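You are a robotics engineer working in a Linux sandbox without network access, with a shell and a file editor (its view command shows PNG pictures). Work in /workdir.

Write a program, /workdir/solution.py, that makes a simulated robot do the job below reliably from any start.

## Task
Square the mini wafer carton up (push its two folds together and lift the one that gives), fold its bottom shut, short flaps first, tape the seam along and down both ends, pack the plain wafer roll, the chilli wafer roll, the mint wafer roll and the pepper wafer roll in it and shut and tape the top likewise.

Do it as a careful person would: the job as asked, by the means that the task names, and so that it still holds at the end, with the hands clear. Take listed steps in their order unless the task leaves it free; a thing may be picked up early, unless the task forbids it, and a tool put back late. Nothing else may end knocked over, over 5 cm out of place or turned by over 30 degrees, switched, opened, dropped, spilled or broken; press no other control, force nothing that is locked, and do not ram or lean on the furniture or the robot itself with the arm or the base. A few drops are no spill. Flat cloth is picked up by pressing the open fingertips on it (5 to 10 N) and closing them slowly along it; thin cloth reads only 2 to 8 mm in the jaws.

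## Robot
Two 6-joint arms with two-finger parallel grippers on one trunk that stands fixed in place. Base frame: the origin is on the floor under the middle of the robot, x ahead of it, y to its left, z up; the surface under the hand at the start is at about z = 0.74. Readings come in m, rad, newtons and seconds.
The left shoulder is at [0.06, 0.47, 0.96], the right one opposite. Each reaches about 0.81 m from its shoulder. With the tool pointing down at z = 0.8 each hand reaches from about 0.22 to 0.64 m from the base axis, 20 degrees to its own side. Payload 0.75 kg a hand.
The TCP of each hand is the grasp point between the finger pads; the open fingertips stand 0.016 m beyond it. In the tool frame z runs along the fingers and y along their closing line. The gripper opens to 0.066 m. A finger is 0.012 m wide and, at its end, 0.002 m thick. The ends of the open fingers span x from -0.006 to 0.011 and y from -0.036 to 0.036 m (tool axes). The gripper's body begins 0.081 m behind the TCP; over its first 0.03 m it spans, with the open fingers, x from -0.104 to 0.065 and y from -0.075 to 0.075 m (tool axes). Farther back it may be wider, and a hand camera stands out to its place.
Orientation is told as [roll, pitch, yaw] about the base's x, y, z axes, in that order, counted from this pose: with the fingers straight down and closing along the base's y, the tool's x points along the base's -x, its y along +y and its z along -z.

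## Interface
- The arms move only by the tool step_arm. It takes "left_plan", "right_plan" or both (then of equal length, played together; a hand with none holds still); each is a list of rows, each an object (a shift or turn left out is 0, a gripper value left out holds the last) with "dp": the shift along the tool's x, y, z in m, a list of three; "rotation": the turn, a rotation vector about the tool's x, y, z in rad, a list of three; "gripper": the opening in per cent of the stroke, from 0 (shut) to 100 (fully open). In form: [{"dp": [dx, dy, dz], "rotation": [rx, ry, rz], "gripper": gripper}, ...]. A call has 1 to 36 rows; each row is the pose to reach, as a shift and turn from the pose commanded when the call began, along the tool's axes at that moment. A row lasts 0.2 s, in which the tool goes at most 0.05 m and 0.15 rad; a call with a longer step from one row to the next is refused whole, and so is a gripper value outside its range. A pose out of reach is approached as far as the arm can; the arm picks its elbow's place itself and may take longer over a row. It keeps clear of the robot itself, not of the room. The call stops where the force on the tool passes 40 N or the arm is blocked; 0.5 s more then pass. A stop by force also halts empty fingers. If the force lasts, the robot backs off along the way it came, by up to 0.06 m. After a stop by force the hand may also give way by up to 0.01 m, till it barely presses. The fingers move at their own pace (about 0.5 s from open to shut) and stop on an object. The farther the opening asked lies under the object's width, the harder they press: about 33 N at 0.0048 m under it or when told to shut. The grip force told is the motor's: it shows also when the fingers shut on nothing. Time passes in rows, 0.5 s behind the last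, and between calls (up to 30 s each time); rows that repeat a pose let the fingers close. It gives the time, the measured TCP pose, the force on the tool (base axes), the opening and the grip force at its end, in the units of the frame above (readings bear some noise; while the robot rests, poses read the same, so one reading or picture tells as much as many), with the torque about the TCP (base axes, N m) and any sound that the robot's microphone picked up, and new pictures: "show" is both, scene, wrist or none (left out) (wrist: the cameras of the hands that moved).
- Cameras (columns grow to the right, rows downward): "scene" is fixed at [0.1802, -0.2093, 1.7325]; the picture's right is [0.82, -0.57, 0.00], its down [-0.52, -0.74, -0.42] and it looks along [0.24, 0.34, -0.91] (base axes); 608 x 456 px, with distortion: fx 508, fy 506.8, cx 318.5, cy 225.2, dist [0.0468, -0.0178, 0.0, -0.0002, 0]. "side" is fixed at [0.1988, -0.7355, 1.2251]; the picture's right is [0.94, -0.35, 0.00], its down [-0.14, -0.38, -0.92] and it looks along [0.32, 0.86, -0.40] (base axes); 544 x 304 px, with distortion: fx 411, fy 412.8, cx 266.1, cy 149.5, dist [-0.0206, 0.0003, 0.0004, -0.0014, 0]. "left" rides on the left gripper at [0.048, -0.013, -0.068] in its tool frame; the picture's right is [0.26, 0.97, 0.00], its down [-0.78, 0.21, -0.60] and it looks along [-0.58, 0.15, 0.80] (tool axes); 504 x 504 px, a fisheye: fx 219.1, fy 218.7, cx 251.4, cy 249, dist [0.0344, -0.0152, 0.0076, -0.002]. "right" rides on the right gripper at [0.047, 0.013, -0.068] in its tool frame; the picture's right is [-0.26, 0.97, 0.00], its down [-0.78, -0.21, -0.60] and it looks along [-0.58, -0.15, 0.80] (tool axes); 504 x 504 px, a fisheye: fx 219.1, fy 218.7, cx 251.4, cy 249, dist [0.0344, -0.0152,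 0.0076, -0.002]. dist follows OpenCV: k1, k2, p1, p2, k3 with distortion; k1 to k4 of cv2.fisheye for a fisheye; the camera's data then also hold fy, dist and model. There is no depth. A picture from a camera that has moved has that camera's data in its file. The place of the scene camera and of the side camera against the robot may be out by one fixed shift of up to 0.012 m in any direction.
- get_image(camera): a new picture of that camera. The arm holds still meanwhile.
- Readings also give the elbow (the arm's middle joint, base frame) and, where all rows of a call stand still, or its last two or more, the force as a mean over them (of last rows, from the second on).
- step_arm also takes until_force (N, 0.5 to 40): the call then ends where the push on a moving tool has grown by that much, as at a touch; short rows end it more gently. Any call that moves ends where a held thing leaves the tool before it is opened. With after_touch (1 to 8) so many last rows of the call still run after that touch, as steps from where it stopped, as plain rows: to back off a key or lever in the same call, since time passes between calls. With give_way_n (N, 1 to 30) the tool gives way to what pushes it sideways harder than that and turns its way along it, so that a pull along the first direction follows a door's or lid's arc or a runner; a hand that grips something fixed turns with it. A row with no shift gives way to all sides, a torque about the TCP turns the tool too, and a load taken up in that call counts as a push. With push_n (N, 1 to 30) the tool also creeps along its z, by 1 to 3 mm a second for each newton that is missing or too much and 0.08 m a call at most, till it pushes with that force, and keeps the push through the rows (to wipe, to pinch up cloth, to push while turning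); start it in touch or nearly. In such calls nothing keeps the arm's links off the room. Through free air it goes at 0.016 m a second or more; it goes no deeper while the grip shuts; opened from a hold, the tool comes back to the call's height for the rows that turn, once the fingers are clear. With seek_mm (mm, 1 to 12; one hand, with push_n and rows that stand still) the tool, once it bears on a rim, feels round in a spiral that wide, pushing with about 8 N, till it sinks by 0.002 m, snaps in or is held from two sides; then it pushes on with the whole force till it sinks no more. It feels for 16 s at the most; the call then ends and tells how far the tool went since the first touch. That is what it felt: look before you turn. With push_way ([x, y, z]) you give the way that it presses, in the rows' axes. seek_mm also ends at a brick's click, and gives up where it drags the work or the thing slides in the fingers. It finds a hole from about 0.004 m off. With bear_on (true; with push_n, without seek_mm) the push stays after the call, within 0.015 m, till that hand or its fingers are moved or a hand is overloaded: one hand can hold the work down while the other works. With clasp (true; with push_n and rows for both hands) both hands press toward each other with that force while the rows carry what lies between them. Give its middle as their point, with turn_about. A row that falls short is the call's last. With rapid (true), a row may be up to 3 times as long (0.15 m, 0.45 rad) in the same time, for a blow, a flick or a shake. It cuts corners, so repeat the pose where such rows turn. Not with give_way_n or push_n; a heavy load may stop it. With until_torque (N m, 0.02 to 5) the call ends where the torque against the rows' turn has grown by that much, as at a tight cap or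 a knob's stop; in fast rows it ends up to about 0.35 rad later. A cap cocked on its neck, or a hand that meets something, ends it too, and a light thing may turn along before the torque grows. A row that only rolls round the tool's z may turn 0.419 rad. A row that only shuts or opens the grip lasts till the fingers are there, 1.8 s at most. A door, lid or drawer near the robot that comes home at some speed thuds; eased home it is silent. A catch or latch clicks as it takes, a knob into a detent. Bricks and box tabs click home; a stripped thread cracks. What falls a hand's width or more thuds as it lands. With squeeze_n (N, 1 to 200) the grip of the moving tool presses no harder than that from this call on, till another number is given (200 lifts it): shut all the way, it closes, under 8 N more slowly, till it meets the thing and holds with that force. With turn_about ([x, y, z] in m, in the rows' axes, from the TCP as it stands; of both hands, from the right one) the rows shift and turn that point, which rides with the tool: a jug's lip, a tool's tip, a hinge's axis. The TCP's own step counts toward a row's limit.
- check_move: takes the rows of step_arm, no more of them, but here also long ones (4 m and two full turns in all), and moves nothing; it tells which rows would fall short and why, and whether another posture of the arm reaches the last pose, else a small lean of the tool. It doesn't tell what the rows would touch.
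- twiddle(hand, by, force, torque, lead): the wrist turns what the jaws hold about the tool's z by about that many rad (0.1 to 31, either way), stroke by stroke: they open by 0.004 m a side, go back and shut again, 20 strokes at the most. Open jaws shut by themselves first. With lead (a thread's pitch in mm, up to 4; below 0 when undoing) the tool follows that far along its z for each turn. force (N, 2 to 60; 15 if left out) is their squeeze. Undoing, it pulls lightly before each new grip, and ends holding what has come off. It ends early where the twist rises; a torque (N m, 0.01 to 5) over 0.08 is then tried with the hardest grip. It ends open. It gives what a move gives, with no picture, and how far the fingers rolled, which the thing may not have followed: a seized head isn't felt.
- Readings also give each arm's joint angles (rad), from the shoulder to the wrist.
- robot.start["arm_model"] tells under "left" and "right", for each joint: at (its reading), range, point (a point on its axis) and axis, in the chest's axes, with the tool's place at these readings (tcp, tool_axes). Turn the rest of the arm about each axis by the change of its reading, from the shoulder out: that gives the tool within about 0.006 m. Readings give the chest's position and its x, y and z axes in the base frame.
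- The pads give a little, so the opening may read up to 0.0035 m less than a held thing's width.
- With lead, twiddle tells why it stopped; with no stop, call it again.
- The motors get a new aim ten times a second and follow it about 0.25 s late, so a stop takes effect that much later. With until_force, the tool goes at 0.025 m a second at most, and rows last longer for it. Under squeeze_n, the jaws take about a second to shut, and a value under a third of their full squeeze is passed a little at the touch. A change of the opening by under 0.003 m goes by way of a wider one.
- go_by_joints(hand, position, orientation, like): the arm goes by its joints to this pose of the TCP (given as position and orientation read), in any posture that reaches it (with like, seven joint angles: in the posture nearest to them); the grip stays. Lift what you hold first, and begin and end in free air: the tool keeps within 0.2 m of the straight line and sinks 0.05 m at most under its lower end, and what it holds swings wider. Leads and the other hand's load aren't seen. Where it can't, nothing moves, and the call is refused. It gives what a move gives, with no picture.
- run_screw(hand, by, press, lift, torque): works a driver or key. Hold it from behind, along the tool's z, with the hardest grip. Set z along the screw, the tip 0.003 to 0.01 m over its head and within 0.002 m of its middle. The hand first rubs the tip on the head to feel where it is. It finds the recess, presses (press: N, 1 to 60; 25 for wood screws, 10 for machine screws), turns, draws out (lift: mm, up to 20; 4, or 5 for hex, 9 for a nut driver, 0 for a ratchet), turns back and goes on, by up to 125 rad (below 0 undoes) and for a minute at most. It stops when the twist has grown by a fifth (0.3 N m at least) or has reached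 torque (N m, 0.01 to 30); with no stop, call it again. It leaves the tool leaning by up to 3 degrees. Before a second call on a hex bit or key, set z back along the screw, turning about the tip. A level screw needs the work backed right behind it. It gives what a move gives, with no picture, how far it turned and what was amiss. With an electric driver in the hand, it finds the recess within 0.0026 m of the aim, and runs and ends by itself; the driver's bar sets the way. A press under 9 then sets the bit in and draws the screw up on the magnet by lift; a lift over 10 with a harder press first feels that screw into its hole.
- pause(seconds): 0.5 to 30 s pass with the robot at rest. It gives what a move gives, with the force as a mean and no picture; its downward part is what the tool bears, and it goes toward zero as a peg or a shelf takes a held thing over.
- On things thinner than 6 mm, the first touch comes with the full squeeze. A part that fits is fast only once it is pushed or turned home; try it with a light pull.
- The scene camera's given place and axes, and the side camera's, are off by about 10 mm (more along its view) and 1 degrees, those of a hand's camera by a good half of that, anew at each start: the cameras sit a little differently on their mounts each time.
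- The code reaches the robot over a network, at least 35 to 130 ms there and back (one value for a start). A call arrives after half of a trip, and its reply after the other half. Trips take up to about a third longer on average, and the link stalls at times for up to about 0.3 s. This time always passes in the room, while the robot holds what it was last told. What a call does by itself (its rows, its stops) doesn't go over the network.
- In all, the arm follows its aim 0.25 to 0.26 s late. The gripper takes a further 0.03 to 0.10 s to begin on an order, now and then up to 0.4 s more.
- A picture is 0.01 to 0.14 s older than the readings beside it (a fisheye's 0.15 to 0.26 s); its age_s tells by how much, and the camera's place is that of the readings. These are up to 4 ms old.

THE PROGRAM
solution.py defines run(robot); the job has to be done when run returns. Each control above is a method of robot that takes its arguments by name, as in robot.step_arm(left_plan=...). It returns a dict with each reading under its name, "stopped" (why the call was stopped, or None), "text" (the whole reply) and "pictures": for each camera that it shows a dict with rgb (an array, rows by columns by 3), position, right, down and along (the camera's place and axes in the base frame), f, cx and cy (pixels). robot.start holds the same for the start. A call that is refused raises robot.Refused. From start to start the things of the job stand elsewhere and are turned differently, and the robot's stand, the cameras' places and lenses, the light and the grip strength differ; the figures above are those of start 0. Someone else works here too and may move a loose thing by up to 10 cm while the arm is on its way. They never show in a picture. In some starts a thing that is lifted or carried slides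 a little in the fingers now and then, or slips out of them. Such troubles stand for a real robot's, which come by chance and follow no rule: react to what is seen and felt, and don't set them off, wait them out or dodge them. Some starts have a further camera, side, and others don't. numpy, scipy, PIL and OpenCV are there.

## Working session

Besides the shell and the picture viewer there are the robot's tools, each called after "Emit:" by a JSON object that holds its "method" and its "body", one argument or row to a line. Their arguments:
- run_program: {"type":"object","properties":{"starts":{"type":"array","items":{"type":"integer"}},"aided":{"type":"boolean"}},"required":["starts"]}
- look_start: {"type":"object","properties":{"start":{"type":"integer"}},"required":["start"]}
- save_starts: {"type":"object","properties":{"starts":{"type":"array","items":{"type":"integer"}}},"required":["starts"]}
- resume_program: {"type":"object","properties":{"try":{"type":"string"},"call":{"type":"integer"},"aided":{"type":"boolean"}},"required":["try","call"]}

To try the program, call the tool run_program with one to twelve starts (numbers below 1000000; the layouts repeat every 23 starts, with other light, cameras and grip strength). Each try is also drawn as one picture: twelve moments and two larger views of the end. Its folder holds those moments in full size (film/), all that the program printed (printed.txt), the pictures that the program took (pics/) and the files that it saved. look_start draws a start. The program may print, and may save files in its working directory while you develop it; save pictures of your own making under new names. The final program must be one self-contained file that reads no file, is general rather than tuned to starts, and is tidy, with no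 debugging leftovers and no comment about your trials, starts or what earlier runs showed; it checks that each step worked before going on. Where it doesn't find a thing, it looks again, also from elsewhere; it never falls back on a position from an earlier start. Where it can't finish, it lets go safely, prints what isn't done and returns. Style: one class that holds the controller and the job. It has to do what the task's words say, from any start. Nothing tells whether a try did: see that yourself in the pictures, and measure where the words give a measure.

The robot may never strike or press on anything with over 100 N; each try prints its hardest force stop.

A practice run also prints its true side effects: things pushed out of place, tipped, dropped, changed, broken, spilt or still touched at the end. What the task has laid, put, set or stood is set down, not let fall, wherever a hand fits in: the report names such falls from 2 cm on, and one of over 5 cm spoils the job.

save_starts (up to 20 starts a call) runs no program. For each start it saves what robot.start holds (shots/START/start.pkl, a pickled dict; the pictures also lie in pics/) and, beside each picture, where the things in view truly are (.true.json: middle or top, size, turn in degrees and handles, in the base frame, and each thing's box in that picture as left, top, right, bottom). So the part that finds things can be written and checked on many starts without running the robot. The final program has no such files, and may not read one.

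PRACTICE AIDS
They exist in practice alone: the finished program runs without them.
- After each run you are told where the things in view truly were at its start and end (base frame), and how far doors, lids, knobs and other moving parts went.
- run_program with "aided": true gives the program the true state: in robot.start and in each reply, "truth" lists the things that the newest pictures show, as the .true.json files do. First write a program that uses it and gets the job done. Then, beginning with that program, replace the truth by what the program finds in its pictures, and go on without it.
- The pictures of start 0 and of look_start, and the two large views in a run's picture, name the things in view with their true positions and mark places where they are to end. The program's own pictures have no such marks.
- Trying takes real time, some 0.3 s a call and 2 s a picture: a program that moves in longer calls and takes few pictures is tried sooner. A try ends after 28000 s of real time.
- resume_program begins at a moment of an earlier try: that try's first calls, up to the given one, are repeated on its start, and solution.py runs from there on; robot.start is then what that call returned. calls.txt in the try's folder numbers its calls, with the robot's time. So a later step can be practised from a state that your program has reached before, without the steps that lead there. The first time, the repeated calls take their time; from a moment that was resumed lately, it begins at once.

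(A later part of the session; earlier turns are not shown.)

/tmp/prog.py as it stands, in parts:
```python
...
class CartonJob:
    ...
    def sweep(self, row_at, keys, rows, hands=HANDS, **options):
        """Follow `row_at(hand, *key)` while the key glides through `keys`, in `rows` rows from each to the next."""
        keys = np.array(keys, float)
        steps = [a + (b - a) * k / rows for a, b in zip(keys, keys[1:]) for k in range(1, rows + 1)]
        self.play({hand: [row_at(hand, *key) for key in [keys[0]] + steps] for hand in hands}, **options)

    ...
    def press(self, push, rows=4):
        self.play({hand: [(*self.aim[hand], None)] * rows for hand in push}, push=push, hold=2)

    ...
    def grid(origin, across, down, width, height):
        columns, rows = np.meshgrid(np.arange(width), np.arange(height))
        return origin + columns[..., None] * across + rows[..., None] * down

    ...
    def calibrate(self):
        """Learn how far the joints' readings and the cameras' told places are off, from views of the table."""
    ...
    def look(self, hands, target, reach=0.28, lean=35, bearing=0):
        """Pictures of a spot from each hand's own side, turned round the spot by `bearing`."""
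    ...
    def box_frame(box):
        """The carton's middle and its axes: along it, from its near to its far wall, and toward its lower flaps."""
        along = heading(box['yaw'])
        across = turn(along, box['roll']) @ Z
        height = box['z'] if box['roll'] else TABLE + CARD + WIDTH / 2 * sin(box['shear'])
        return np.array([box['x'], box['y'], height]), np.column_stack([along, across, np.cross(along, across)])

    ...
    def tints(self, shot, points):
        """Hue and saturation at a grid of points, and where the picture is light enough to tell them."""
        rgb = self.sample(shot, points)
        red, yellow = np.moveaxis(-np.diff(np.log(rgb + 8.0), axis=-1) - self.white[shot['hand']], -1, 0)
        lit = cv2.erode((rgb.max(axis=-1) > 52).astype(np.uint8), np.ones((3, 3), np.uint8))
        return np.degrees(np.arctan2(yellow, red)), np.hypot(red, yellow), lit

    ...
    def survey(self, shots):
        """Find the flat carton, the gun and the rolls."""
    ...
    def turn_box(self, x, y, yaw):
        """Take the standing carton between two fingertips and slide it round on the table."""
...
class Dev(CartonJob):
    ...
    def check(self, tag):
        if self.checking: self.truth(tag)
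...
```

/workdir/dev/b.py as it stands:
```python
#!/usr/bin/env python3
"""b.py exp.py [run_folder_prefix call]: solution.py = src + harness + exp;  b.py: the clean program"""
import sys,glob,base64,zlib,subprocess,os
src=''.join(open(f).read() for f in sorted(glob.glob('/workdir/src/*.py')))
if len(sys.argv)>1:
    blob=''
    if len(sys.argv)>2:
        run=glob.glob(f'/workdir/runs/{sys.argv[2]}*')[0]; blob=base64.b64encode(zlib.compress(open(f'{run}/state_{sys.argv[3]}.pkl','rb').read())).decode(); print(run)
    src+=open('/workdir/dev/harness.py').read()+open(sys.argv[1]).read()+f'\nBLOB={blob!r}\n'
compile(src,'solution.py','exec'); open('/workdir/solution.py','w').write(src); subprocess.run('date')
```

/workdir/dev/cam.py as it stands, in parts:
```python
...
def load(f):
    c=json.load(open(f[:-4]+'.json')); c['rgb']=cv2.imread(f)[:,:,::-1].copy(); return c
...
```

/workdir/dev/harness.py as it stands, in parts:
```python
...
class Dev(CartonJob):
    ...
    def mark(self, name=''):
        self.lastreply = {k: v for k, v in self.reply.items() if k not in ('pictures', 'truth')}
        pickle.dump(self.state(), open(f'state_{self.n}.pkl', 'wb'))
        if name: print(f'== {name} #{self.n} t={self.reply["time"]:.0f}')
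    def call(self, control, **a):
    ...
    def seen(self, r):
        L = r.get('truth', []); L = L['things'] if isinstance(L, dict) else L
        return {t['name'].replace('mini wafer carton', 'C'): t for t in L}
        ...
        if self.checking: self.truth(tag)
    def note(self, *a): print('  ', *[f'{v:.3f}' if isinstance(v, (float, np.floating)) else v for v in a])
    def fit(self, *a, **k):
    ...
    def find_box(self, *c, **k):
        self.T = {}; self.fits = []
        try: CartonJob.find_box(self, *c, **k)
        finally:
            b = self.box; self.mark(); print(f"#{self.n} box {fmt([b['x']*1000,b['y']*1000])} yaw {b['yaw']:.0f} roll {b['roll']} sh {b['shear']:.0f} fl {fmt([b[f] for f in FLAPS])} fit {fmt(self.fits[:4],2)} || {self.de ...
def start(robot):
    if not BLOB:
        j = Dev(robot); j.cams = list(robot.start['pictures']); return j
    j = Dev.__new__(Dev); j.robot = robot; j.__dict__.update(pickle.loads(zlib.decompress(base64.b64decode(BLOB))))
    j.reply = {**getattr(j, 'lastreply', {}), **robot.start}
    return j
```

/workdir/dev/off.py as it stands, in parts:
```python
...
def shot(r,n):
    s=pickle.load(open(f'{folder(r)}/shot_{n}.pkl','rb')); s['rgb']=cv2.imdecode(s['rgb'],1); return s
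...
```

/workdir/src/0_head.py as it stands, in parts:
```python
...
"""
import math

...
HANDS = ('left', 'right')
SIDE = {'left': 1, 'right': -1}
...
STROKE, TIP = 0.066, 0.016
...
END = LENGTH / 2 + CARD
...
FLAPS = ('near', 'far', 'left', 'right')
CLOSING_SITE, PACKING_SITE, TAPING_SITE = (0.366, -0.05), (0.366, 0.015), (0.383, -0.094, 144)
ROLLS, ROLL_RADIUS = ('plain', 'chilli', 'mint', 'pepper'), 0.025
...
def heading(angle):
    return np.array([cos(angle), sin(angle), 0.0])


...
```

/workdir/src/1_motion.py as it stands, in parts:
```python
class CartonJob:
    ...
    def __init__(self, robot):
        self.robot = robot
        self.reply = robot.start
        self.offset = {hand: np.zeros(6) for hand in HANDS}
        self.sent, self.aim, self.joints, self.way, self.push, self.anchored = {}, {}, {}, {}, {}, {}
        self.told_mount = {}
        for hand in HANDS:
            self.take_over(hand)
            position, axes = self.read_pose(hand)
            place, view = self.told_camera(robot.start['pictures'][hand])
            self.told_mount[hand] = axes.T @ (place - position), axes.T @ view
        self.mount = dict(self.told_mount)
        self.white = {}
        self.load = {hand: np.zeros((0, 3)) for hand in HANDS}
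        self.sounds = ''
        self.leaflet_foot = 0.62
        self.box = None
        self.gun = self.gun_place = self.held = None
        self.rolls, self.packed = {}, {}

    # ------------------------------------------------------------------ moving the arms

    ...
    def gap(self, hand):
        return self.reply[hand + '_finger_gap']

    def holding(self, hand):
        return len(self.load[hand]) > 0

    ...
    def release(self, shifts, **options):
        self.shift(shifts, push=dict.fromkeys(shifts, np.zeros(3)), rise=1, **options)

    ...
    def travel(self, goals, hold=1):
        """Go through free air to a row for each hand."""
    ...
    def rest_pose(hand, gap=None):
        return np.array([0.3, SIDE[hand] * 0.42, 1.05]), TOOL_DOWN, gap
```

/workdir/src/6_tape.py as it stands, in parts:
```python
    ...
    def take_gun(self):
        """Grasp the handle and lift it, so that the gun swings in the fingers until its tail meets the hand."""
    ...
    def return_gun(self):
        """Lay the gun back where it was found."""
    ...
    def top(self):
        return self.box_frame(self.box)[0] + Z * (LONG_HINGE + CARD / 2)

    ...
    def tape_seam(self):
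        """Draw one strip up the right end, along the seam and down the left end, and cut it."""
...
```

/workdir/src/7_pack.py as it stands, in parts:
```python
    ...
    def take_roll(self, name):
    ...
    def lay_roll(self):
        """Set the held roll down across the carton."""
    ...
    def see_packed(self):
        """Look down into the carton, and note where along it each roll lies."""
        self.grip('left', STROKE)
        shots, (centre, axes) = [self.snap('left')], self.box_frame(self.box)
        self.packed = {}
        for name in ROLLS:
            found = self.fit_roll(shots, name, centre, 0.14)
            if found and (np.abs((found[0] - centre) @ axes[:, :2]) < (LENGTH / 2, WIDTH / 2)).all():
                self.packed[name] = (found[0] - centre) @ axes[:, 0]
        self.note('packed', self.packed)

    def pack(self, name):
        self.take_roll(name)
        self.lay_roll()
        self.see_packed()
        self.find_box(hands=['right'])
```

```bash
cd /workdir; python - <<'E'
p='src/6_tape.py'; s=open(p).read()
s+='''
    def tape_shows(self):
        """Whether tape is to be seen all along the seam and down both ends."""
        along, across = heading(self.box['yaw']), heading(self.box['yaw'] - 90)
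        spots = [(self.top() + along * run, along, HANDS) for run in np.linspace(-0.108, 0.108, 9)]
        spots += [(self.top() + along * SIDE[hand] * END - Z * down, Z, [hand]) for hand in HANDS for down in (0.018, 0.048)]

        def shows(shot, spot, run):
            points = self.grid(spot - across * 0.056 - run * 0.006, across * 0.002, run * 0.002, 57, 7)
            saturation = self.tints(shot, points)[1]
            return np.median(saturation[:, 22:35]) > np.median([saturation[:, :11], saturation[:, -11:]]) + 0.13

        for lean, bearing in ((60, -15), (50, 10), (66, -35)):
            shots = self.look(HANDS, self.top() - Z * 0.04, 0.32, lean, bearing)
            spots = [(spot, run, hands) for spot, run, hands in spots
                     if not any(shows(shot, spot, run) for shot in shots if shot['hand'] in hands)]
            self.note('bare', [np.round((spot - self.top()) * 1000).tolist() for spot, *_ in spots])
            if not spots:
                return True
        return False
'''
open(p,'w').write(s)
p='src/1_motion.py'; s=open(p).read()
s=s.replace("        self.rolls, self.packed = {}, {}\n","        self.rolls, self.packed = {}, {}\n        self.taped = False\n")
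open(p,'w').write(s)
p='src/7_pack.py'; s=open(p).read()
s=s.replace('''        self.take_roll(name)
        self.lay_roll()''','''        if not self.holding('left'):
            self.take_roll(name)
        self.lay_roll()''')
s=s.replace("self.packed[name] = (found[0] - centre) @ axes[:, 0]","self.packed[name] = float((found[0] - centre) @ axes[:, 0])")
s=s.replace("self.note('packed', self.packed)","self.note('packed', *self.packed.values())")
open(p,'w').write(s)
E
cat > src/8_job.py <<'E'

    # ------------------------------------------------------------------ the job

    def retreat(self):
        """Stop pressing, draw the hands back into free air, and lay the gun down if it is in the hand."""
        for hand in HANDS:
            if self.gap(hand) < 0.01:
                self.load[hand] = np.zeros((0, 3))
            position, axes = self.aim[hand]
            for shift in (Z * 0.02 - axes[:, 2] * 0.02 * (not self.holding(hand)), Z * max(0.01, 0.95 - position[2])):
                with contextlib.suppress(RuntimeError):
                    self.release({hand: shift})
        self.travel({'left': self.rest_pose('left')})
        if self.holding('right'):
            self.return_gun()
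        self.travel({'right': self.rest_pose('right', STROKE)})

    def achieve(self, task, step, done, tries=3):
        """Repeat a step until its result is seen."""
        for _ in range(tries):
            if done():
                break
            try:
                step()
            except RuntimeError as trouble:
                print(f'Trouble with {task}: {trouble}.')
                self.retreat()
                if self.box:
                    self.find_box()
        if not done():
            raise RuntimeError(f'{task} did not work')
        self.mark(task)

    def stands_at(self, x, y, yaw):
        return math.hypot(self.box['x'] - x, self.box['y'] - y) < 0.015 and abs(self.box['yaw'] - yaw) < 4

    def bring_to(self, site):
        self.achieve('turning the carton', lambda: self.turn_box(*site), lambda: self.stands_at(*site))

    def tape(self):
        self.bring_to(TAPING_SITE)
        self.take_gun()
        self.tape_seam()
        self.return_gun()
        self.find_box(dict.fromkeys(FLAPS, 90), {})
        self.bring_to(TURNING_SITE)
        self.taped = self.tape_shows()

    def close(self, face):
        self.achieve(f'creasing the short {face} flaps', self.crease_short_flaps,
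                     lambda: min(self.box['left'], self.box['right']) > 40)
        self.achieve(f'shutting the {face} flaps', self.shut_flaps, lambda: min(self.box['near'], self.box['far']) > 40)
        self.taped = False
        self.achieve(f'taping the {face}', self.tape, lambda: self.taped)

    def work(self):
        self.achieve('finding the things', lambda: self.survey(self.calibrate()), lambda: len(self.rolls) == len(ROLLS))
        self.achieve('making room', self.slide_flat, self.placed_well)
        self.achieve('squaring the carton up', self.square_up, lambda: self.box['shear'] > 70)
        self.achieve('standing the carton up', self.stand_up, lambda: self.box['roll'] == 90)
        self.close('bottom')
        self.achieve('turning the carton over', self.turn_over, lambda: self.box['lower'] == 90)
        for name in ROLLS:
            self.achieve(f'packing the {name} roll', lambda: self.pack(name), lambda: name in self.packed, tries=5)
        self.close('top')
        self.travel({hand: self.rest_pose(hand, STROKE) for hand in HANDS})
E
sed -i 's/^import math$/import contextlib\nimport math/' src/0_head.py
python - <<'E'
p='/workdir/src/0_head.py'; s=open(p).read()
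s=s.replace("CLOSING_SITE, PACKING_SITE, TAPING_SITE = (0.366, -0.05), (0.366, 0.015), (0.383, -0.094, 144)","CLOSING_SITE, PACKING_SITE = (0.366, -0.05), (0.366, 0.015)\nTAPING_SITE, TURNING_SITE = (0.383, -0.094, 144), (0.385, -0.04, 90)")
open(p,'w').write(s)
E
cat > dev/full.py <<'E'
def run(robot):
    j=start(robot); j.checking=False
    try: j.work(); print('DONE')
    except RuntimeError as e: print('FAILED',e)
E
python - <<'E'
s=open('/workdir/dev/harness.py').read()
s=s.replace('''    def note(self, *a): print('  ', *[f'{v:.3f}' if isinstance(v, (float, np.floating)) else v for v in a])''','''    def log(self, t):
        open('notes.txt', 'a').write(t + '\\n')
        if self.checking: print(t)
    def note(self, *a): self.log(f'#{self.n} ' + ' '.join(f'{v:.3f}' if isinstance(v, (float, np.floating)) else str(v) for v in a))''')
s=s.replace('''self.mark(); print(f"#{self.n} box''','''self.mark(); self.log(f"#{self.n} box''')
s=s.replace('''if name: print(f'== {name}''','''if name: self.log(f'== {name}''')
open('/workdir/dev/harness.py','w').write(s)
E
python dev/b.py dev/full.py
```

```text
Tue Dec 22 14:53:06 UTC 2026
```

Emit:
{"method": "run_program", "body": {
  "starts": [0,5,9],
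  "aided": true
}}

```text
start 0: the program ran to its end; ended at 184 s after 98 calls; force stops 3, the hardest at 45 N; side effects: none; picture: runs/076_start0/film.png
truly, at the start (base frame, m): plain wafer roll middle [0.23, 0.271, 0.765], turned -89.0 degrees; mini wafer carton inside top [0.435, 0.072, 0.816], turned -104.0 degrees; chilli wafer roll middle [0.305, 0.28, 0.765], turned -93.0 degrees; mint wafer roll middle [0.423, 0.352, 0.765], turned -86.0 degrees; pepper wafer roll middle [0.518, 0.318, 0.765], turned -118.0 degrees; mini wafer carton back bottom flap middle [0.358, -0.058, 0.751], turned to 0.0 degrees (shut 90.0, open 0.0); mini wafer carton front bottom flap middle [0.393, 0.083, 0.742], turned to 0.0 degrees (shut 90.0, open 0.0); mini wafer carton right bottom flap middle [0.35, -0.105, 0.744], turned to -0.0 degrees (shut 90.0, open 0.0); mini wafer carton left bottom flap middle [0.409, 0.128, 0.748], turned to 0.0 degrees (shut 90.0, open 0.0); mini wafer carton back wall middle [0.433, -0.077, 0.751], turned to 178.0 degrees (shut 90.0, open 0.0); mini wafer carton right wall middle [0.421, -0.123, 0.744], turned to 2.0 degrees (shut 90.0, open 0.0); mini wafer carton left wall middle [0.48, 0.11, 0.748], turned to 2.0 degrees (shut 90.0, open 0.0); mini wafer carton back top flap middle [0.508, -0.096, 0.751], turned to 0.0 degrees (shut 90.0, open 0.0); mini wafer carton right top flap middle [0.492, -0.141, 0.744], turned to -0.0 degrees (shut 90.0, open 0.0); mini wafer carton front top flap middle [0.544, 0.044, 0.742], turned to 0.0 degrees (shut 90.0, open 0.0); mini wafer carton left top flap middle [0.552, 0.092, 0.748], turned to 0.0 degrees (shut 90.0, open 0.0)
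truly, at the end (base frame, m): plain wafer roll middle [0.23, 0.271, 0.765], turned -89.0 degrees; mini wafer carton inside top [0.332, 0.034, 0.816], turned -95.0 degrees; chilli wafer roll middle [0.305, 0.28, 0.765], turned -93.0 degrees; mint wafer roll middle [0.423, 0.352, 0.765], turned -86.0 degrees; pepper wafer roll middle [0.518, 0.318, 0.765], turned -118.0 degrees; mini wafer carton left wall middle [0.37, 0.079, 0.748], turned to 2.0 degrees (shut 90.0, open 0.0); mini wafer carton right wall middle [0.351, -0.161, 0.744], turned to 2.0 degrees (shut 90.0, open 0.0); red tape gun middle [0.384, -0.326, 0.769], turned 10.0 degrees; mini wafer carton right top flap middle [0.425, -0.167, 0.744], turned to -0.0 degrees (shut 90.0, open 0.0); mini wafer carton back wall middle [0.355, -0.113, 0.751], turned to 178.0 degrees (shut 90.0, open 0.0); mini wafer carton left bottom flap middle [0.297, 0.085, 0.748], turned to 0.0 degrees (shut 90.0, open 0.0); mini wafer carton left top flap middle [0.444, 0.073, 0.748], turned to 0.0 degrees (shut 90.0, open 0.0); mini wafer carton back top flap middle [0.432, -0.119, 0.751], turned to 0.0 degrees (shut 90.0, open 0.0); mini wafer carton right bottom flap middle [0.278, -0.155, 0.744], turned to 0.0 degrees (shut 90.0, open 0.0); mini wafer carton back bottom flap middle [0.278, -0.107, 0.751], turned to 0.0 degrees (shut 90.0, open 0.0); mini wafer carton front bottom flap middle [0.289, 0.037, 0.742], turned to 0.1 degrees (shut 90.0, open 0.0)
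truly, parts that move: mini wafer carton back bottom flap turns from 90 (shut) to 0 (open) degrees: 0 at the start, 0 to 0 on the way, 0 at the end; mini wafer carton front bottom flap turns from 90 (shut) to 0 (open) degrees: 0 at the start, 0 to 0.1 on the way, 0.1 at the end; mini wafer carton right bottom flap turns from 90 (shut) to 0 (open) degrees: -0 at the start, -0 to -0 on the way, 0 at the end; mini wafer carton left bottom flap turns from 90 (shut) to 0 (open) degrees: 0 at the start, 0 to 0 on the way, 0 at the end; mini wafer carton back wall turns from 90 (shut) to 0 (open) degrees: 178 at the start, 178 to 178 on the way, 178 at the end; mini wafer carton right wall turns from 90 (shut) to 0 (open) degrees: 2 at the start, 2 to 2 on the way, 2 at the end; mini wafer carton left wall turns from 90 (shut) to 0 (open) degrees: 2 at the start, 2 to 2 on the way, 2 at the end; mini wafer carton back top flap turns from 90 (shut) to 0 (open) degrees: 0 at the start, 0 to 0 on the way, 0 at the end
#54 square_up |l 372,164,741 e=0,0,0 F=-3,2,9 g=2/0 |r 337,-254,745 e=0,0,0 F=-0,1,-1 g=21/0  STOP stopped in row 3 (right hand): the force on the tool passed its limit 
Trouble with squaring the carton up: stopped in row 3 (right hand): the force on the tool passed its limit at 42 N (the readings are from after the stop); the commanded pose is now the measured one.
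#70 square_up |l 372,165,741 e=0,0,0 F=-8,8,12 g=2/0 |r 336,-254,744 e=0,0,0 F=-16,-14,26 g=18/2  STOP stopped in row 6 (right hand): the force on the tool passed its limit 
Trouble with squaring the carton up: stopped in row 6 (right hand): the force on the tool passed its limit at 45 N (the readings are from after the stop); the commanded pose is now the measured one.
#87 square_up |l 370,166,741 e=0,0,0 F=-3,0,6 g=2/0 |r 338,-254,744 e=0,0,0 F=-6,-7,15 g=19/1  STOP stopped in row 2 (right hand): the force on the tool passed its limit 
Trouble with squaring the carton up: stopped in row 2 (right hand): the force on the tool passed its limit at 42 N (the readings are from after the stop); the commanded pose is now the measured one.
FAILED squaring the carton up did not work

start 5: the program ran to its end; ended at 181 s after 99 calls; force stops 3, the hardest at 40 N; side effects: none; picture: runs/076_start5/film.png
truly, at the start (base frame, m): mini wafer carton middle [0.28, 0.056, 0.742], turned -79.0 degrees; plain wafer roll middle [0.25, 0.296, 0.765], turned -82.0 degrees; mini wafer carton inside top [0.246, 0.049, 0.816], turned -79.0 degrees; chilli wafer roll middle [0.336, 0.269, 0.765], turned -85.0 degrees; mint wafer roll middle [0.425, 0.275, 0.765], turned -80.0 degrees; pepper wafer roll middle [0.524, 0.305, 0.765], turned -82.0 degrees; mini wafer carton left wall middle [0.27, 0.102, 0.748], turned to 2.0 degrees (shut 90.0, open 0.0); mini wafer carton left top flap middle [0.343, 0.117, 0.748], turned to 0.0 degrees (shut 90.0, open 0.0); mini wafer carton front top flap middle [0.356, 0.071, 0.742], turned to 0.0 degrees (shut 90.0, open 0.0); mini wafer carton left bottom flap middle [0.198, 0.088, 0.748], turned to 0.0 degrees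 (shut 90.0, open 0.0); mini wafer carton front bottom flap middle [0.204, 0.04, 0.742], turned to 0.0 degrees (shut 90.0, open 0.0); mini wafer carton back wall middle [0.308, -0.087, 0.751], turned to 178.0 degrees (shut 90.0, open 0.0); mini wafer carton back top flap middle [0.385, -0.071, 0.751], turned to 0.0 degrees (shut 90.0, open 0.0); mini wafer carton back bottom flap middle [0.232, -0.102, 0.751], turned to 0.0 degrees (shut 90.0, open 0.0)
truly, at the end (base frame, m): mini wafer carton middle [0.371, -0.008, 0.742], turned -95.0 degrees; plain wafer roll middle [0.25, 0.296, 0.765], turned -82.0 degrees; mini wafer carton inside top [0.337, -0.006, 0.816], turned -95.0 degrees; chilli wafer roll middle [0.336, 0.269, 0.765], turned -85.0 degrees; mint wafer roll middle [0.425, 0.275, 0.765], turned -80.0 degrees; pepper wafer roll middle [0.524, 0.305, 0.765], turned -82.0 degrees; mini wafer carton left wall middle [0.375, 0.039, 0.748], turned to 2.0 degrees (shut 90.0, open 0.0); red tape gun middle [0.389, -0.375, 0.769], turned 9.0 degrees; mini wafer carton back wall middle [0.359, -0.153, 0.751], turned to 178.0 degrees (shut 90.0, open 0.0); mini wafer carton left bottom flap middle [0.301, 0.045, 0.748], turned to 0.0 degrees (shut 90.0, open 0.0); mini wafer carton back top flap middle [0.437, -0.159, 0.751], turned to 0.0 degrees (shut 90.0, open 0.0); mini wafer carton left top flap middle [0.448, 0.033, 0.748], turned to 0.0 degrees (shut 90.0, open 0.0); mini wafer carton back bottom flap middle [0.282, -0.146, 0.751], turned to 0.0 degrees (shut 90.0, open 0.0); mini wafer carton front bottom flap middle [0.294, -0.002, 0.742], turned to 0.1 degrees (shut 90.0, open 0.0); mini wafer carton front top flap middle [0.448, -0.015, 0.742], turned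 to 0.1 degrees (shut 90.0, open 0.0); carton leaflet middle [0.73, -0.051, 0.873], turned -87.0 degrees
truly, parts that move: mini wafer carton left wall turns from 90 (shut) to 0 (open) degrees: 2 at the start, 2 to 2 on the way, 2 at the end; mini wafer carton left top flap turns from 90 (shut) to 0 (open) degrees: 0 at the start, 0 to 0 on the way, 0 at the end; mini wafer carton front top flap turns from 90 (shut) to 0 (open) degrees: 0 at the start, 0 to 0.1 on the way, 0.1 at the end; mini wafer carton left bottom flap turns from 90 (shut) to 0 (open) degrees: 0 at the start, 0 to 0 on the way, 0 at the end; mini wafer carton front bottom flap turns from 90 (shut) to 0 (open) degrees: 0 at the start, 0 to 0.1 on the way, 0.1 at the end; mini wafer carton back wall turns from 90 (shut) to 0 (open) degrees: 178 at the start, 178 to 178 on the way, 178 at the end; mini wafer carton back top flap turns from 90 (shut) to 0 (open) degrees: 0 at the start, 0 to 0 on the way, 0 at the end; mini wafer carton back bottom flap turns from 90 (shut) to 0 (open) degrees: 0 at the start, 0 to 0 on the way, 0 at the end
#54 square_up |l 385,112,739 e=0,0,0 F=2,-1,4 g=2/0 |r 348,-292,743 e=0,0,0 F=-1,2,6 g=22/0  STOP stopped in row 5 (right hand): the force on the tool passed its limit 
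Trouble with squaring the carton up: stopped in row 5 (right hand): the force on the tool passed its limit at 40 N (the readings are from after the stop); the commanded pose is now the measured one.
#71 square_up |l 383,114,739 e=0,0,0 F=-0,-1,3 g=2/0 |r 347,-296,742 e=0,0,0 F=-1,-2,4 g=19/1  STOP stopped in row 4 (right hand): the force on the tool passed its limit 
Trouble with squaring the carton up: stopped in row 4 (right hand): the force on the tool passed its limit at 40 N (the readings are from after the stop); the commanded pose is now the measured one.
#88 square_up |l 385,112,738 e=0,0,0 F=2,-2,4 g=2/0 |r 349,-290,743 e=0,0,0 F=1,1,1 g=18/0  STOP stopped in row 5 (right hand): the force on the tool passed its limit 
Trouble with squaring the carton up: stopped in row 5 (right hand): the force on the tool passed its limit at 40 N (the readings are from after the stop); the commanded pose is now the measured one.
FAILED squaring the carton up did not work

start 9: the program ran to its end; ended at 272 s after 141 calls; force stops 2, the hardest at 41 N; side effects: none; picture: runs/076_start9/film.png
truly, at the start (base frame, m): mini wafer carton middle [0.365, 0.032, 0.742], turned -90.0 degrees; plain wafer roll middle [0.25, 0.27, 0.765], turned -88.0 degrees; mini wafer carton inside top [0.33, 0.032, 0.816], turned -90.0 degrees; chilli wafer roll middle [0.336, 0.262, 0.765], turned -93.0 degrees; mint wafer roll middle [0.422, 0.27, 0.765], turned -89.0 degrees; pepper wafer roll middle [0.508, 0.262, 0.765], turned -92.0 degrees; mini wafer carton front bottom flap middle [0.287, 0.032, 0.742], turned to 0.0 degrees (shut 90.0, open 0.0); mini wafer carton left bottom flap middle [0.291, 0.08, 0.748], turned to 0.0 degrees (shut 90.0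, open 0.0); mini wafer carton left wall middle [0.365, 0.08, 0.748], turned to 2.0 degrees (shut 90.0, open 0.0); mini wafer carton back bottom flap middle [0.287, -0.112, 0.751], turned to 0.0 degrees (shut 90.0, open 0.0); mini wafer carton back wall middle [0.365, -0.112, 0.751], turned to 178.0 degrees (shut 90.0, open 0.0); mini wafer carton front top flap middle [0.443, 0.032, 0.742], turned to 0.0 degrees (shut 90.0, open 0.0); mini wafer carton left top flap middle [0.439, 0.08, 0.748], turned to 0.0 degrees (shut 90.0, open 0.0); mini wafer carton right bottom flap middle [0.291, -0.16, 0.744], turned to -0.0 degrees (shut 90.0, open 0.0); mini wafer carton right wall middle [0.365, -0.16, 0.744], turned to 2.0 degrees (shut 90.0, open 0.0); mini wafer carton back top flap middle [0.443, -0.112, 0.751], turned to 0.0 degrees (shut 90.0, open 0.0)
truly, at the end (base frame, m): plain wafer roll middle [0.25, 0.272, 0.765], turned -85.0 degrees; mini wafer carton inside top [0.34, 0.113, 0.816], turned -93.0 degrees; chilli wafer roll middle [0.337, 0.271, 0.765], turned -93.0 degrees; mint wafer roll middle [0.422, 0.27, 0.765], turned -89.0 degrees; pepper wafer roll middle [0.508, 0.262, 0.765], turned -92.0 degrees; mini wafer carton back wall middle [0.369, 0.011, 0.85], turned to 133.9 degrees (shut 90.0, open 0.0); mini wafer carton back top flap middle [0.446, 0.007, 0.85], turned to 0.5 degrees (shut 90.0, open 0.0); mini wafer carton back bottom flap middle [0.291, 0.015, 0.85], turned to 0.3 degrees (shut 90.0, open 0.0); mini wafer carton left wall middle [0.378, 0.182, 0.797], turned to 46.1 degrees (shut 90.0, open 0.0); mini wafer carton left top flap middle [0.451, 0.178, 0.797], turned to 0.1 degrees (shut 90.0, open 0.0); mini wafer carton left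 bottom flap middle [0.304, 0.186, 0.797], turned to 0.1 degrees (shut 90.0, open 0.0); mini wafer carton right wall middle [0.365, -0.06, 0.795], turned to 46.1 degrees (shut 90.0, open 0.0); mini wafer carton right top flap middle [0.438, -0.064, 0.794], turned to -0.2 degrees (shut 90.0, open 0.0); mini wafer carton right bottom flap middle [0.291, -0.056, 0.794], turned to -0.0 degrees (shut 90.0, open 0.0); mini wafer carton front top flap middle [0.452, 0.107, 0.742], turned to 0.2 degrees (shut 90.0, open 0.0); mini wafer carton front bottom flap middle [0.297, 0.116, 0.742], turned to 0.4 degrees (shut 90.0, open 0.0)
truly, parts that move: mini wafer carton front bottom flap turns from 90 (shut) to 0 (open) degrees: 0 at the start, 0 to 0.5 on the way, 0.4 at the end; mini wafer carton left bottom flap turns from 90 (shut) to 0 (open) degrees: 0 at the start, 0 to 0.1 on the way, 0.1 at the end; mini wafer carton left wall turns from 90 (shut) to 0 (open) degrees: 2 at the start, 2 to 135 on the way, 46.1 at the end; mini wafer carton back bottom flap turns from 90 (shut) to 0 (open) degrees: 0 at the start, 0 to 0.3 on the way, 0.3 at the end; mini wafer carton back wall turns from 90 (shut) to 0 (open) degrees: 178 at the start, 45 to 178 on the way, 133.9 at the end; mini wafer carton front top flap turns from 90 (shut) to 0 (open) degrees: 0 at the start, -0.1 to 0.2 on the way, 0.2 at the end; mini wafer carton left top flap turns from 90 (shut) to 0 (open) degrees: 0 at the start, 0 to 0.1 on the way, 0.1 at the end; mini wafer carton right bottom flap turns from 90 (shut) to 0 (open) degrees: -0 at the start, -0 to -0 on the way, -0 at the end
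#57 square_up |l 389,123,742 e=0,0,0 F=1,0,0 g=4/0 |r 381,-232,866 e=0,0,0 F=2,1,1 g=38/0  STOP stopped in row 16 (right hand): the force on the tool passed its limit
Trouble with squaring the carton up: stopped in row 16 (right hand): the force on the tool passed its limit at 40 N (the readings are from after the stop); the commanded pose is now the measured one.
#73 square_up |l 389,134,742 e=0,0,0 F=2,-2,2 g=2/0 |r 382,-276,770 e=0,0,0 F=1,3,6 g=18/0  STOP stopped in row 4 (right hand): the force on the tool passed its limit 
Trouble with squaring the carton up: stopped in row 4 (right hand): the force on the tool passed its limit at 41 N (the readings are from after the stop); the commanded pose is now the measured one.
FAILED standing the carton up did not work
```

```bash
cd /workdir; for s in 0 5 9; do echo == $s; grep -E "square_up" runs/076_start$s/moves.txt | head -14 | cut -c1-170; cut -c1-190 runs/076_start$s/notes.txt | head -12; done; echo; grep square_up runs/067_start1/moves.txt runs/065_start15/moves.txt | cut -c1-190
```

```text
== 0
#52 square_up |l 369,167,755 e=-1,2,-1 F=-0,1,2 g=2/0 |r 339,-254,760 e=1,-2,0 F=0,0,2 g=19/0 
#53 square_up |l 370,167,741 e=-0,2,5 F=-12,13,18 g=3/1 |r 338,-254,744 e=0,-2,5 F=-15,-14,26 g=20/2 
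#54 square_up |l 372,164,741 e=0,0,0 F=-3,2,9 g=2/0 |r 337,-254,745 e=0,0,0 F=-0,1,-1 g=21/0  STOP stopped in row 3 (right hand): the force on the tool passed its limit 
#69 square_up |l 372,166,756 e=-0,2,-1 F=0,-0,2 g=2/0 |r 337,-254,759 e=-1,-1,-0 F=0,-0,2 g=18/0 
#70 square_up |l 372,165,741 e=0,0,0 F=-8,8,12 g=2/0 |r 336,-254,744 e=0,0,0 F=-16,-14,26 g=18/2  STOP stopped in row 6 (right hand): the force on the tool passed its lim
#85 square_up |l 370,167,754 e=-0,2,-2 F=0,-0,1 g=3/0 |r 337,-253,759 e=-1,-1,-1 F=0,1,2 g=19/0 
#86 square_up |l 370,167,741 e=-0,2,4 F=-11,11,16 g=3/1 |r 337,-254,744 e=-1,-2,4 F=-16,-16,29 g=19/3 
#87 square_up |l 370,166,741 e=0,0,0 F=-3,0,6 g=2/0 |r 338,-254,744 e=0,0,0 F=-6,-7,15 g=19/1  STOP stopped in row 2 (right hand): the force on the tool passed its limit 
#38 box 444,-6 yaw 76 roll 0 sh 2 fl 0,0,0,0 fit 1.00 || wall 2 bot 0/?/0/-0 top 0/0/0/-0 c=450,-6,746
== finding the things #38 t=100
#41 approach 0.002 0.990
#48 box 354,-40 yaw 86 roll 0 sh 2 fl 0,0,0,0 fit 0.98 || wall 2 bot 0/?/0/0 top 0/0/0/-0 c=360,-41,746
== making room #48 t=115
#51 approach 0.001 0.953
#65 box 355,-41 yaw 85 roll 0 sh 2 fl 0,0,0,0 fit 0.92 || wall 2 bot 0/0/0/0 top ?/0/0/-0 c=360,-41,746
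#68 approach 0.002 0.972
#81 box 355,-40 yaw 86 roll 0 sh 2 fl 0,0,0,0 fit 0.99 || wall 2 bot 0/?/0/0 top 0/0/0/-0 c=360,-41,746
#84 approach 0.001 0.914
#98 box 354,-40 yaw 85 roll 0 sh 2 fl 0,0,0,0 fit 0.98 || wall 2 bot 0/0/0/0 top ?/0/0/-0 c=360,-41,746
== 5
#52 square_up |l 383,123,757 e=-0,-0,0 F=1,-0,1 g=3/0 |r 348,-296,760 e=2,-2,1 F=-1,0,1 g=19/0 
#53 square_up |l 384,122,739 e=0,-1,2 F=-5,5,8 g=3/0 |r 348,-295,742 e=1,-1,3 F=-8,-6,14 g=19/0 
#54 square_up |l 385,112,739 e=0,0,0 F=2,-1,4 g=2/0 |r 348,-292,743 e=0,0,0 F=-1,2,6 g=22/0  STOP stopped in row 5 (right hand): the force on the tool passed its limit 
#69 square_up |l 379,124,754 e=-3,2,-2 F=0,0,2 g=2/0 |r 346,-296,759 e=-0,-1,-0 F=1,1,1 g=19/0 
#70 square_up |l 383,121,739 e=1,-1,3 F=-4,4,7 g=2/0 |r 346,-297,743 e=-0,-2,3 F=-10,-8,18 g=19/1 
#71 square_up |l 383,114,739 e=0,0,0 F=-0,-1,3 g=2/0 |r 347,-296,742 e=0,0,0 F=-1,-2,4 g=19/1  STOP stopped in row 4 (right hand): the force on the tool passed its limit 
#86 square_up |l 385,124,756 e=1,2,-0 F=2,-0,2 g=3/0 |r 346,-296,760 e=-1,-1,1 F=0,0,2 g=18/0 
#87 square_up |l 385,121,739 e=1,-1,2 F=-4,4,6 g=3/0 |r 346,-297,742 e=-1,-1,3 F=-12,-9,20 g=18/0 
#88 square_up |l 385,112,738 e=0,0,0 F=2,-2,4 g=2/0 |r 349,-290,743 e=0,0,0 F=1,1,1 g=18/0  STOP stopped in row 5 (right hand): the force on the tool passed its limit 
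#38 box 294,-18 yaw 102 roll 0 sh 2 fl 0,0,0,0 fit 1.00 || wall 2 bot 0/0/0/? top 0/0/0/? c=294,-15,746 yaw -79 tilt 0
== finding the things #38 t=98
#41 approach 0.002 0.975
#48 box 365,-82 yaw 85 roll 0 sh 2 fl 0,0,0,0 fit 0.99 || wall 2 bot 0/0/0/0 top 0/0/0/? c=365,-79,746 yaw -95 tilt 0
== making room #48 t=112
#51 approach 0.001 0.825
#65 box 365,-83 yaw 85 roll 0 sh 2 fl 0,0,0,0 fit 0.98 || wall 2 bot 0/0/0/0 top 0/0/0/-0 c=365,-80,746 yaw -95 tilt 0
#68 approach 0.002 0.868
#82 box 366,-83 yaw 85 roll 0 sh 2 fl 0,0,0,0 fit 1.00 || wall 2 bot 0/0/0/0 top 0/0/0/-0 c=365,-80,746 yaw -95 tilt 0
#85 approach 0.001 0.840
#99 box 366,-84 yaw 85 roll 0 sh 2 fl 0,0,0,0 fit 1.00 || wall 2 bot 0/0/0/0 top 0/0/0/? c=365,-80,746 yaw -95 tilt 0
== 9
#52 square_up |l 386,136,755 e=1,2,-2 F=0,0,1 g=4/0 |r 346,-283,760 e=-0,0,0 F=-0,0,3 g=19/0 
#53 square_up |l 387,136,741 e=2,1,5 F=-7,9,14 g=4/0 |r 347,-282,746 e=0,0,6 F=-17,-12,29 g=19/0 
#54 square_up |l 387,124,741 e=3,2,1 F=-2,5,4 g=4/0 |r 352,-269,750 e=5,2,5 F=0,-1,-0 g=19/0 
#55 square_up |l 380,111,743 e=-4,-11,3 F=-1,12,1 g=2/0 |r 352,-263,751 e=4,8,7 F=-2,-11,-2 g=20/5 
#56 square_up |r 352,-262,778 e=4,6,3 F=-1,-12,-3 g=20/5 
#57 square_up |l 389,123,742 e=0,0,0 F=1,0,0 g=4/0 |r 381,-232,866 e=0,0,0 F=2,1,1 g=38/0  STOP stopped in row 16 (right hand): the force on the tool passed its limit
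#72 square_up |l 389,132,755 e=1,0,-1 F=1,-0,2 g=2/0 |r 380,-282,773 e=4,4,14 F=-6,2,25 g=17/0 
#73 square_up |l 389,134,742 e=0,0,0 F=2,-2,2 g=2/0 |r 382,-276,770 e=0,0,0 F=1,3,6 g=18/0  STOP stopped in row 4 (right hand): the force on the tool passed its limit 
#88 square_up |l 389,134,755 e=1,1,-2 F=1,-1,1 g=2/0 |r 377,-285,765 e=1,1,5 F=-2,1,12 g=18/0 
#89 square_up |l 389,131,742 e=1,-1,5 F=-8,8,15 g=2/0 |r 377,-285,746 e=2,1,6 F=-9,-4,17 g=18/0 
#90 square_up |l 390,122,742 e=2,2,1 F=-3,6,4 g=2/0 |r 378,-274,748 e=2,0,4 F=-1,-2,-2 g=19/0 
#91 square_up |l 392,120,742 e=4,0,1 F=-2,22,2 g=0/0 |r 380,-272,749 e=4,2,5 F=-2,-20,-1 g=16/0 
#92 square_up |r 381,-270,779 e=5,1,4 F=-2,-20,0 g=16/0 
#93 square_up |l 390,116,741 e=2,-4,1 F=-1,14,2 g=2/0 |r 379,-175,880 e=0,-1,2 F=-6,-16,8 g=18/0 
#38 box 363,-37 yaw 90 roll 0 sh 2 fl 0,0,0,0 fit 0.86 || wall 2 bot ?/0/0/-0 top 0/0/0/-0 c=365,-40,746 yaw -90 tilt 0
== finding the things #38 t=97
#41 approach 0.005 0.974
#48 box 366,-71 yaw 85 roll 0 sh 2 fl 0,0,0,0 fit 1.00 || wall 2 bot 0/0/0/0 top ?/0/0/-0 c=369,-75,746
== making room #48 t=112
#51 approach 0.001 0.936
#68 box 382,-73 yaw 88 roll 0 sh 2 fl 0,0,0,0 fit 0.99 || wall 2 bot 0/0/0/-0 top ?/0/0/-0 c=385,-77,746
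#71 approach 0.002 0.966
#84 box 382,-74 yaw 88 roll 0 sh 2 fl 0,0,0,0 fit 0.96 || wall 2 bot ?/0/0/-0 top -0/0/0/-0 c=385,-77,746
#87 approach 0.001 0.925
#102 box 383,-25 yaw 89 roll 0 sh 84 fl 0,0,0,0 fit 0.86,0.86,0.19 || wall 83 bot ?/0/0/-0 top 0/0/0/-0 c=388,-28,816 yaw -92 tilt 0
== squaring the carton up #102 t=193

runs/067_start1/moves.txt:#52 square_up |l 370,163,757 e=0,1,0 F=2,-1,1 g=4/0 |r 368,-258,761 e=1,-2,1 F=1,0,1 g=19/0 
runs/067_start1/moves.txt:#53 square_up |l 370,161,741 e=-0,-1,5 F=-10,10,18 g=4/1 |r 369,-257,743 e=2,-1,4 F=-9,-9,17 g=19/1 
runs/067_start1/moves.txt:#54 square_up |l 372,152,742 e=3,2,2 F=-2,8,6 g=3/0 |r 370,-246,744 e=2,-1,2 F=-2,-6,3 g=18/0 
runs/067_start1/moves.txt:#55 square_up |l 373,151,742 e=3,1,2 F=-5,25,6 g=1/0 |r 373,-244,745 e=5,-0,3 F=-3,-24,2 g=16/0 
runs/067_start1/moves.txt:#56 square_up |r 373,-241,776 e=5,-0,3 F=-1,-21,0 g=16/0 
runs/067_start1/moves.txt:#57 square_up |l 371,146,742 e=2,-4,2 F=-1,12,0 g=4/0 |r 367,-145,880 e=-1,-1,2 F=-6,-15,7 g=17/0 
runs/067_start1/moves.txt:#58 square_up |r 367,-146,879 e=-1,-2,1 F=-2,-14,25 g=19/0 
runs/067_start1/moves.txt:#59 square_up |l 370,201,851 e=0,1,1 F=3,-2,-1 g=4/0 
runs/067_start1/moves.txt:#60 square_up |r 368,-87,881 e=-1,-3,-3 F=2,-2,19 g=20/4 
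runs/067_start1/moves.txt:#61 square_up |r 376,-35,850 e=7,-19,-9 F=-5,-23,18 g=17/0 
runs/067_start1/moves.txt:#64 square_up |r 368,-120,884 e=-0,-0,0 F=2,4,-1 g=19/0 
runs/067_start1/moves.txt:#65 square_up |r 367,-181,941 e=-1,-1,-2 F=3,3,-0 g=19/0 
runs/065_start15/moves.txt:#52 square_up |l 367,160,757 e=-0,1,0 F=1,-1,1 g=2/0 |r 346,-260,761 e=2,-1,1 F=1,-0,2 g=18/0 
runs/065_start15/moves.txt:#53 square_up |l 367,159,742 e=-0,-0,5 F=-9,10,16 g=3/0 |r 346,-259,745 e=2,-1,6 F=-13,-11,24 g=19/1 
runs/065_start15/moves.txt:#54 square_up |l 369,151,742 e=2,4,2 F=-5,9,7 g=2/0 |r 348,-247,748 e=3,-0,4 F=-2,-4,-2 g=18/0 
runs/065_start15/moves.txt:#55 square_up |l 369,148,742 e=2,1,1 F=-2,24,4 g=0/0 |r 349,-245,749 e=4,1,5 F=-3,-21,-1 g=14/0 
runs/065_start15/moves.txt:#56 square_up |r 350,-243,776 e=5,1,2 F=-1,-20,-0 g=15/0 
runs/065_start15/moves.txt:#57 square_up |l 368,143,742 e=2,-4,1 F=-3,15,5 g=2/0 |r 352,-149,881 e=2,-2,3 F=-7,-18,7 g=16/0 
runs/065_start15/moves.txt:#60 square_up |r 351,-150,879 e=1,-3,1 F=-1,-15,28 g=18/0 
runs/065_start15/moves.txt:#61 square_up |l 368,198,849 e=-2,1,-1 F=3,-2,-2 g=2/0 
runs/065_start15/moves.txt:#64 square_up |r 354,-89,882 e=0,-2,-2 F=2,-2,19 g=20/5 
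runs/065_start15/moves.txt:#67 square_up |r 370,-30,851 e=0,0,0 F=1,-2,6 g=17/0  STOP stopped in row 10 (right hand): the force on the tool passed its limit
```

```bash
cd /workdir; tail -n +12 runs/076_start9/notes.txt | cut -c1-190; awk -F' ' '{n=substr($1,2)+0} n>=94 && n<=116' runs/076_start9/moves.txt | cut -c1-170; grep stand_up runs/067_start1/moves.txt | cut -c1-170
```

```text
== squaring the carton up #102 t=193
#105 approach 0.002 0.748
#115 box 378,13 yaw 87 roll 0 sh 50 fl 0,0,0,0 fit 0.31,0.90 || wall 49 bot 0/0/0/-0 top ?/0/0/-0 c=382,9,798 yaw -93 tilt 0
#118 approach 0.002 0.881
#128 box 371,46 yaw 88 roll 0 sh 49 fl 0,0,0,0 fit 0.26,0.93 || wall 49 bot 0/0/0/-0 top ?/0/0/-0 c=376,42,798 yaw -93 tilt 0
#131 approach 0.002 0.754
#141 box 367,66 yaw 87 roll 0 sh 46 fl 0,0,0,0 fit 0.25,0.88 || wall 46 bot 0/0/0/-0 top 0/0/0/-0 c=372,62,796 yaw -93 tilt 0
#94 square_up |r 379,-175,881 e=0,-1,3 F=-3,-14,25 g=19/0 
#95 square_up |l 389,171,850 e=-1,1,-0 F=2,-2,-1 g=2/0 
#96 square_up |r 381,-115,883 e=0,-1,-1 F=2,-2,19 g=20/5 
#97 square_up |r 386,-66,852 e=4,-13,-11 F=-5,-17,12 g=18/0 
#98 square_up |r 379,-149,886 e=-0,0,2 F=4,3,2 g=19/0 
#99 square_up |r 378,-211,943 e=0,-1,-1 F=4,2,-0 g=19/0 
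#100 travel |l 395,143,1026 e=2,-2,2 F=1,-1,-2 g=66/0 |r 394,-162,1018 e=-0,-0,-0 F=1,-0,-2 g=66/0 
#103 travel |l 384,170,885 e=-2,1,-1 F=1,0,2 g=0/26 |r 382,-220,887 e=1,-1,2 F=1,1,1 g=0/26 
#106 clasp |l 385,98,816 e=-0,-2,0 F=-2,1,2 g=0/26 |r 383,-149,817 e=1,1,1 F=-3,-2,2 g=0/26 
#107 clasp |l 382,90,819 e=-3,-9,3 F=-2,4,1 g=0/26 |r 380,-142,819 e=-1,8,3 F=-2,-3,1 g=0/25 
#108 stand_up |l 368,79,904 e=-6,-8,4 F=2,-1,-2 g=0/26 |r 373,-155,903 e=-2,7,3 F=2,1,-0 g=0/26 
#109 stand_up |l 360,67,904 e=-5,-7,4 F=2,-0,-2 g=0/26 |r 362,-168,902 e=-4,7,2 F=2,1,-3 g=0/26 
#110 stand_up |l 361,65,857 e=-5,-9,5 F=-2,1,2 g=0/26 |r 364,-167,855 e=-2,7,3 F=-2,-1,2 g=0/26 
#111 unclasp |l 366,100,857 e=0,0,-0 F=2,-1,-2 g=0/26 |r 366,-200,856 e=0,-1,-1 F=3,0,-3 g=0/26 
#112 unclasp |l 365,140,946 e=-1,1,-1 F=3,-1,-2 g=0/26 |r 366,-240,946 e=-0,-0,-1 F=0,1,-3 g=0/26 
#113 travel |l 376,104,1066 e=-0,-1,3 F=0,-0,-2 g=66/0 |r 377,-203,1054 e=1,-1,-2 F=1,-1,1 g=66/0 
#116 travel |l 388,206,868 e=-0,0,-1 F=2,-0,1 g=0/24 |r 369,-183,868 e=-0,-3,-1 F=1,0,2 g=0/26 
#72 stand_up |l 370,135,816 e=1,0,0 F=-2,3,2 g=0/26 |r 370,-114,816 e=1,1,0 F=-2,-4,3 g=0/26 
#73 stand_up |l 370,135,816 e=2,0,-0 F=-3,16,2 g=0/26 |r 371,-113,816 e=2,1,0 F=-2,-16,2 g=0/26 
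#74 stand_up |l 368,104,901 e=0,-1,1 F=-3,13,2 g=0/26 |r 367,-144,900 e=-0,1,-0 F=3,-9,-2 g=0/26 
#77 stand_up |l 369,75,901 e=3,1,1 F=-1,15,-0 g=0/26 |r 366,-176,900 e=-0,-1,-0 F=1,-12,-3 g=0/26 
#80 stand_up |l 371,76,854 e=5,1,2 F=-3,21,4 g=0/26 |r 372,-177,853 e=6,-3,1 F=-3,-20,4 g=0/26 
#81 stand_up |l 366,104,852 e=-0,-1,-0 F=2,-1,-2 g=0/26 |r 366,-204,852 e=0,0,-1 F=2,1,-3 g=0/26 
#82 stand_up |l 365,155,911 e=-1,1,-1 F=3,-2,-2 g=0/26 |r 364,-256,909 e=-2,-1,-3 F=2,-0,-3 g=0/26 
```

View /workdir/runs/076_start9/film.png

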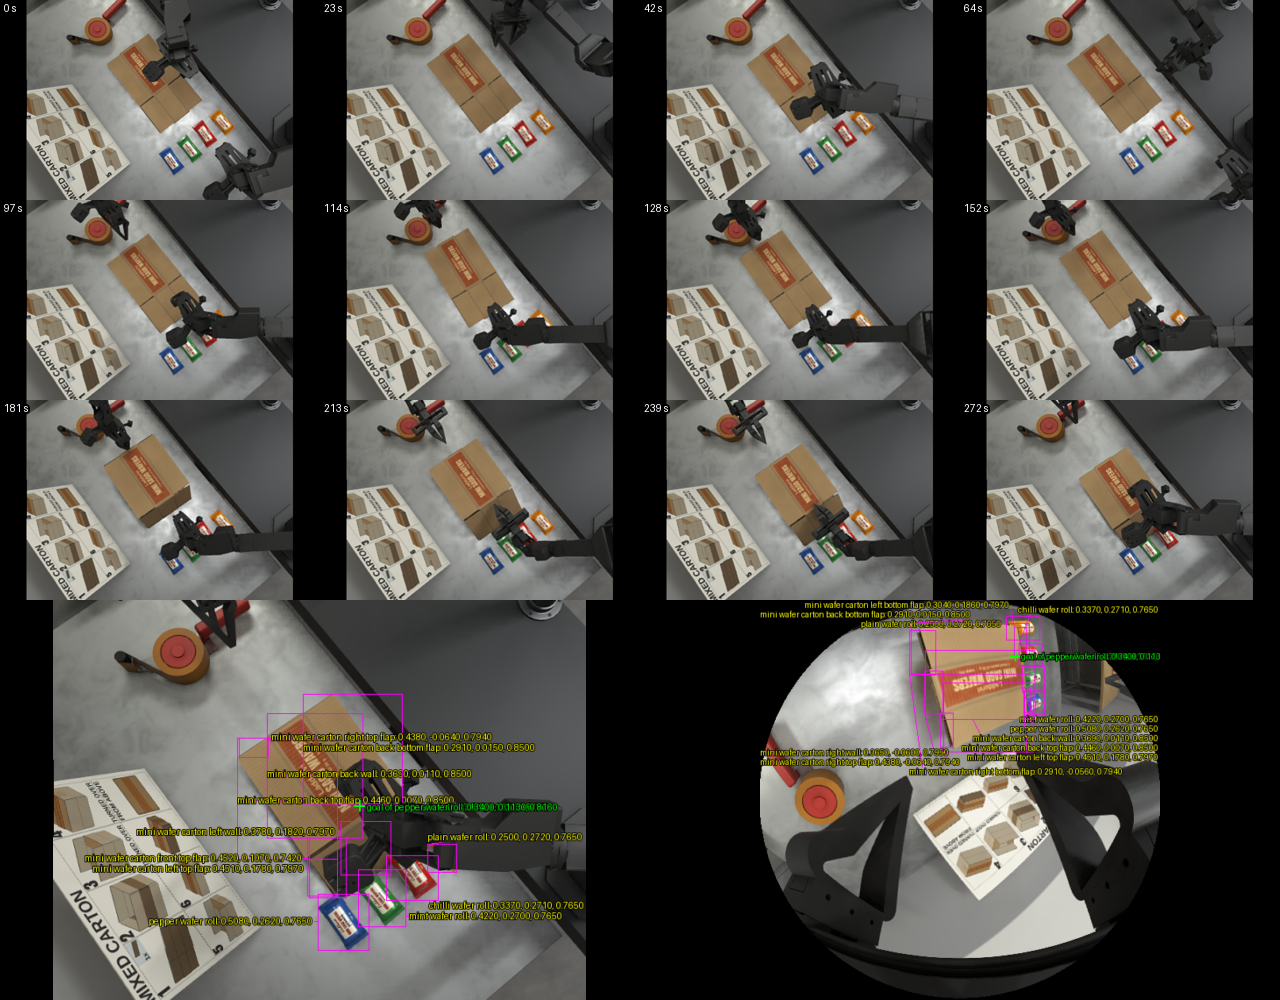

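```bash
cd /workdir; cat > dev/x.py <<'E'
def run(robot):
    j=start(robot); j.verbose=j.checking=True
    height=j.box_frame(j.box)[0][2]; print(j.box)
    def key(up, out): return j.box['x'], j.box['y'], height + up, j.box['yaw'], -90, 38, out
    j.check('start')
    j.sweep(j.clasp_row, [key(0.07, 0.07), key(0, 0.025)], 5); j.check('near')
    j.sweep(j.clasp_row, [key(0, 0.025), key(0, 0.001)], 5); j.check('at')
    for f in (3,6,10):
        j.press({hand: -heading(j.box['yaw']) * SIDE[hand] * f for hand in HANDS}); j.check(f)
E
python dev/b.py dev/x.py 076_start9 105
```

```text
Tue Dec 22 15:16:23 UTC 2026
/workdir/runs/076_start9
```

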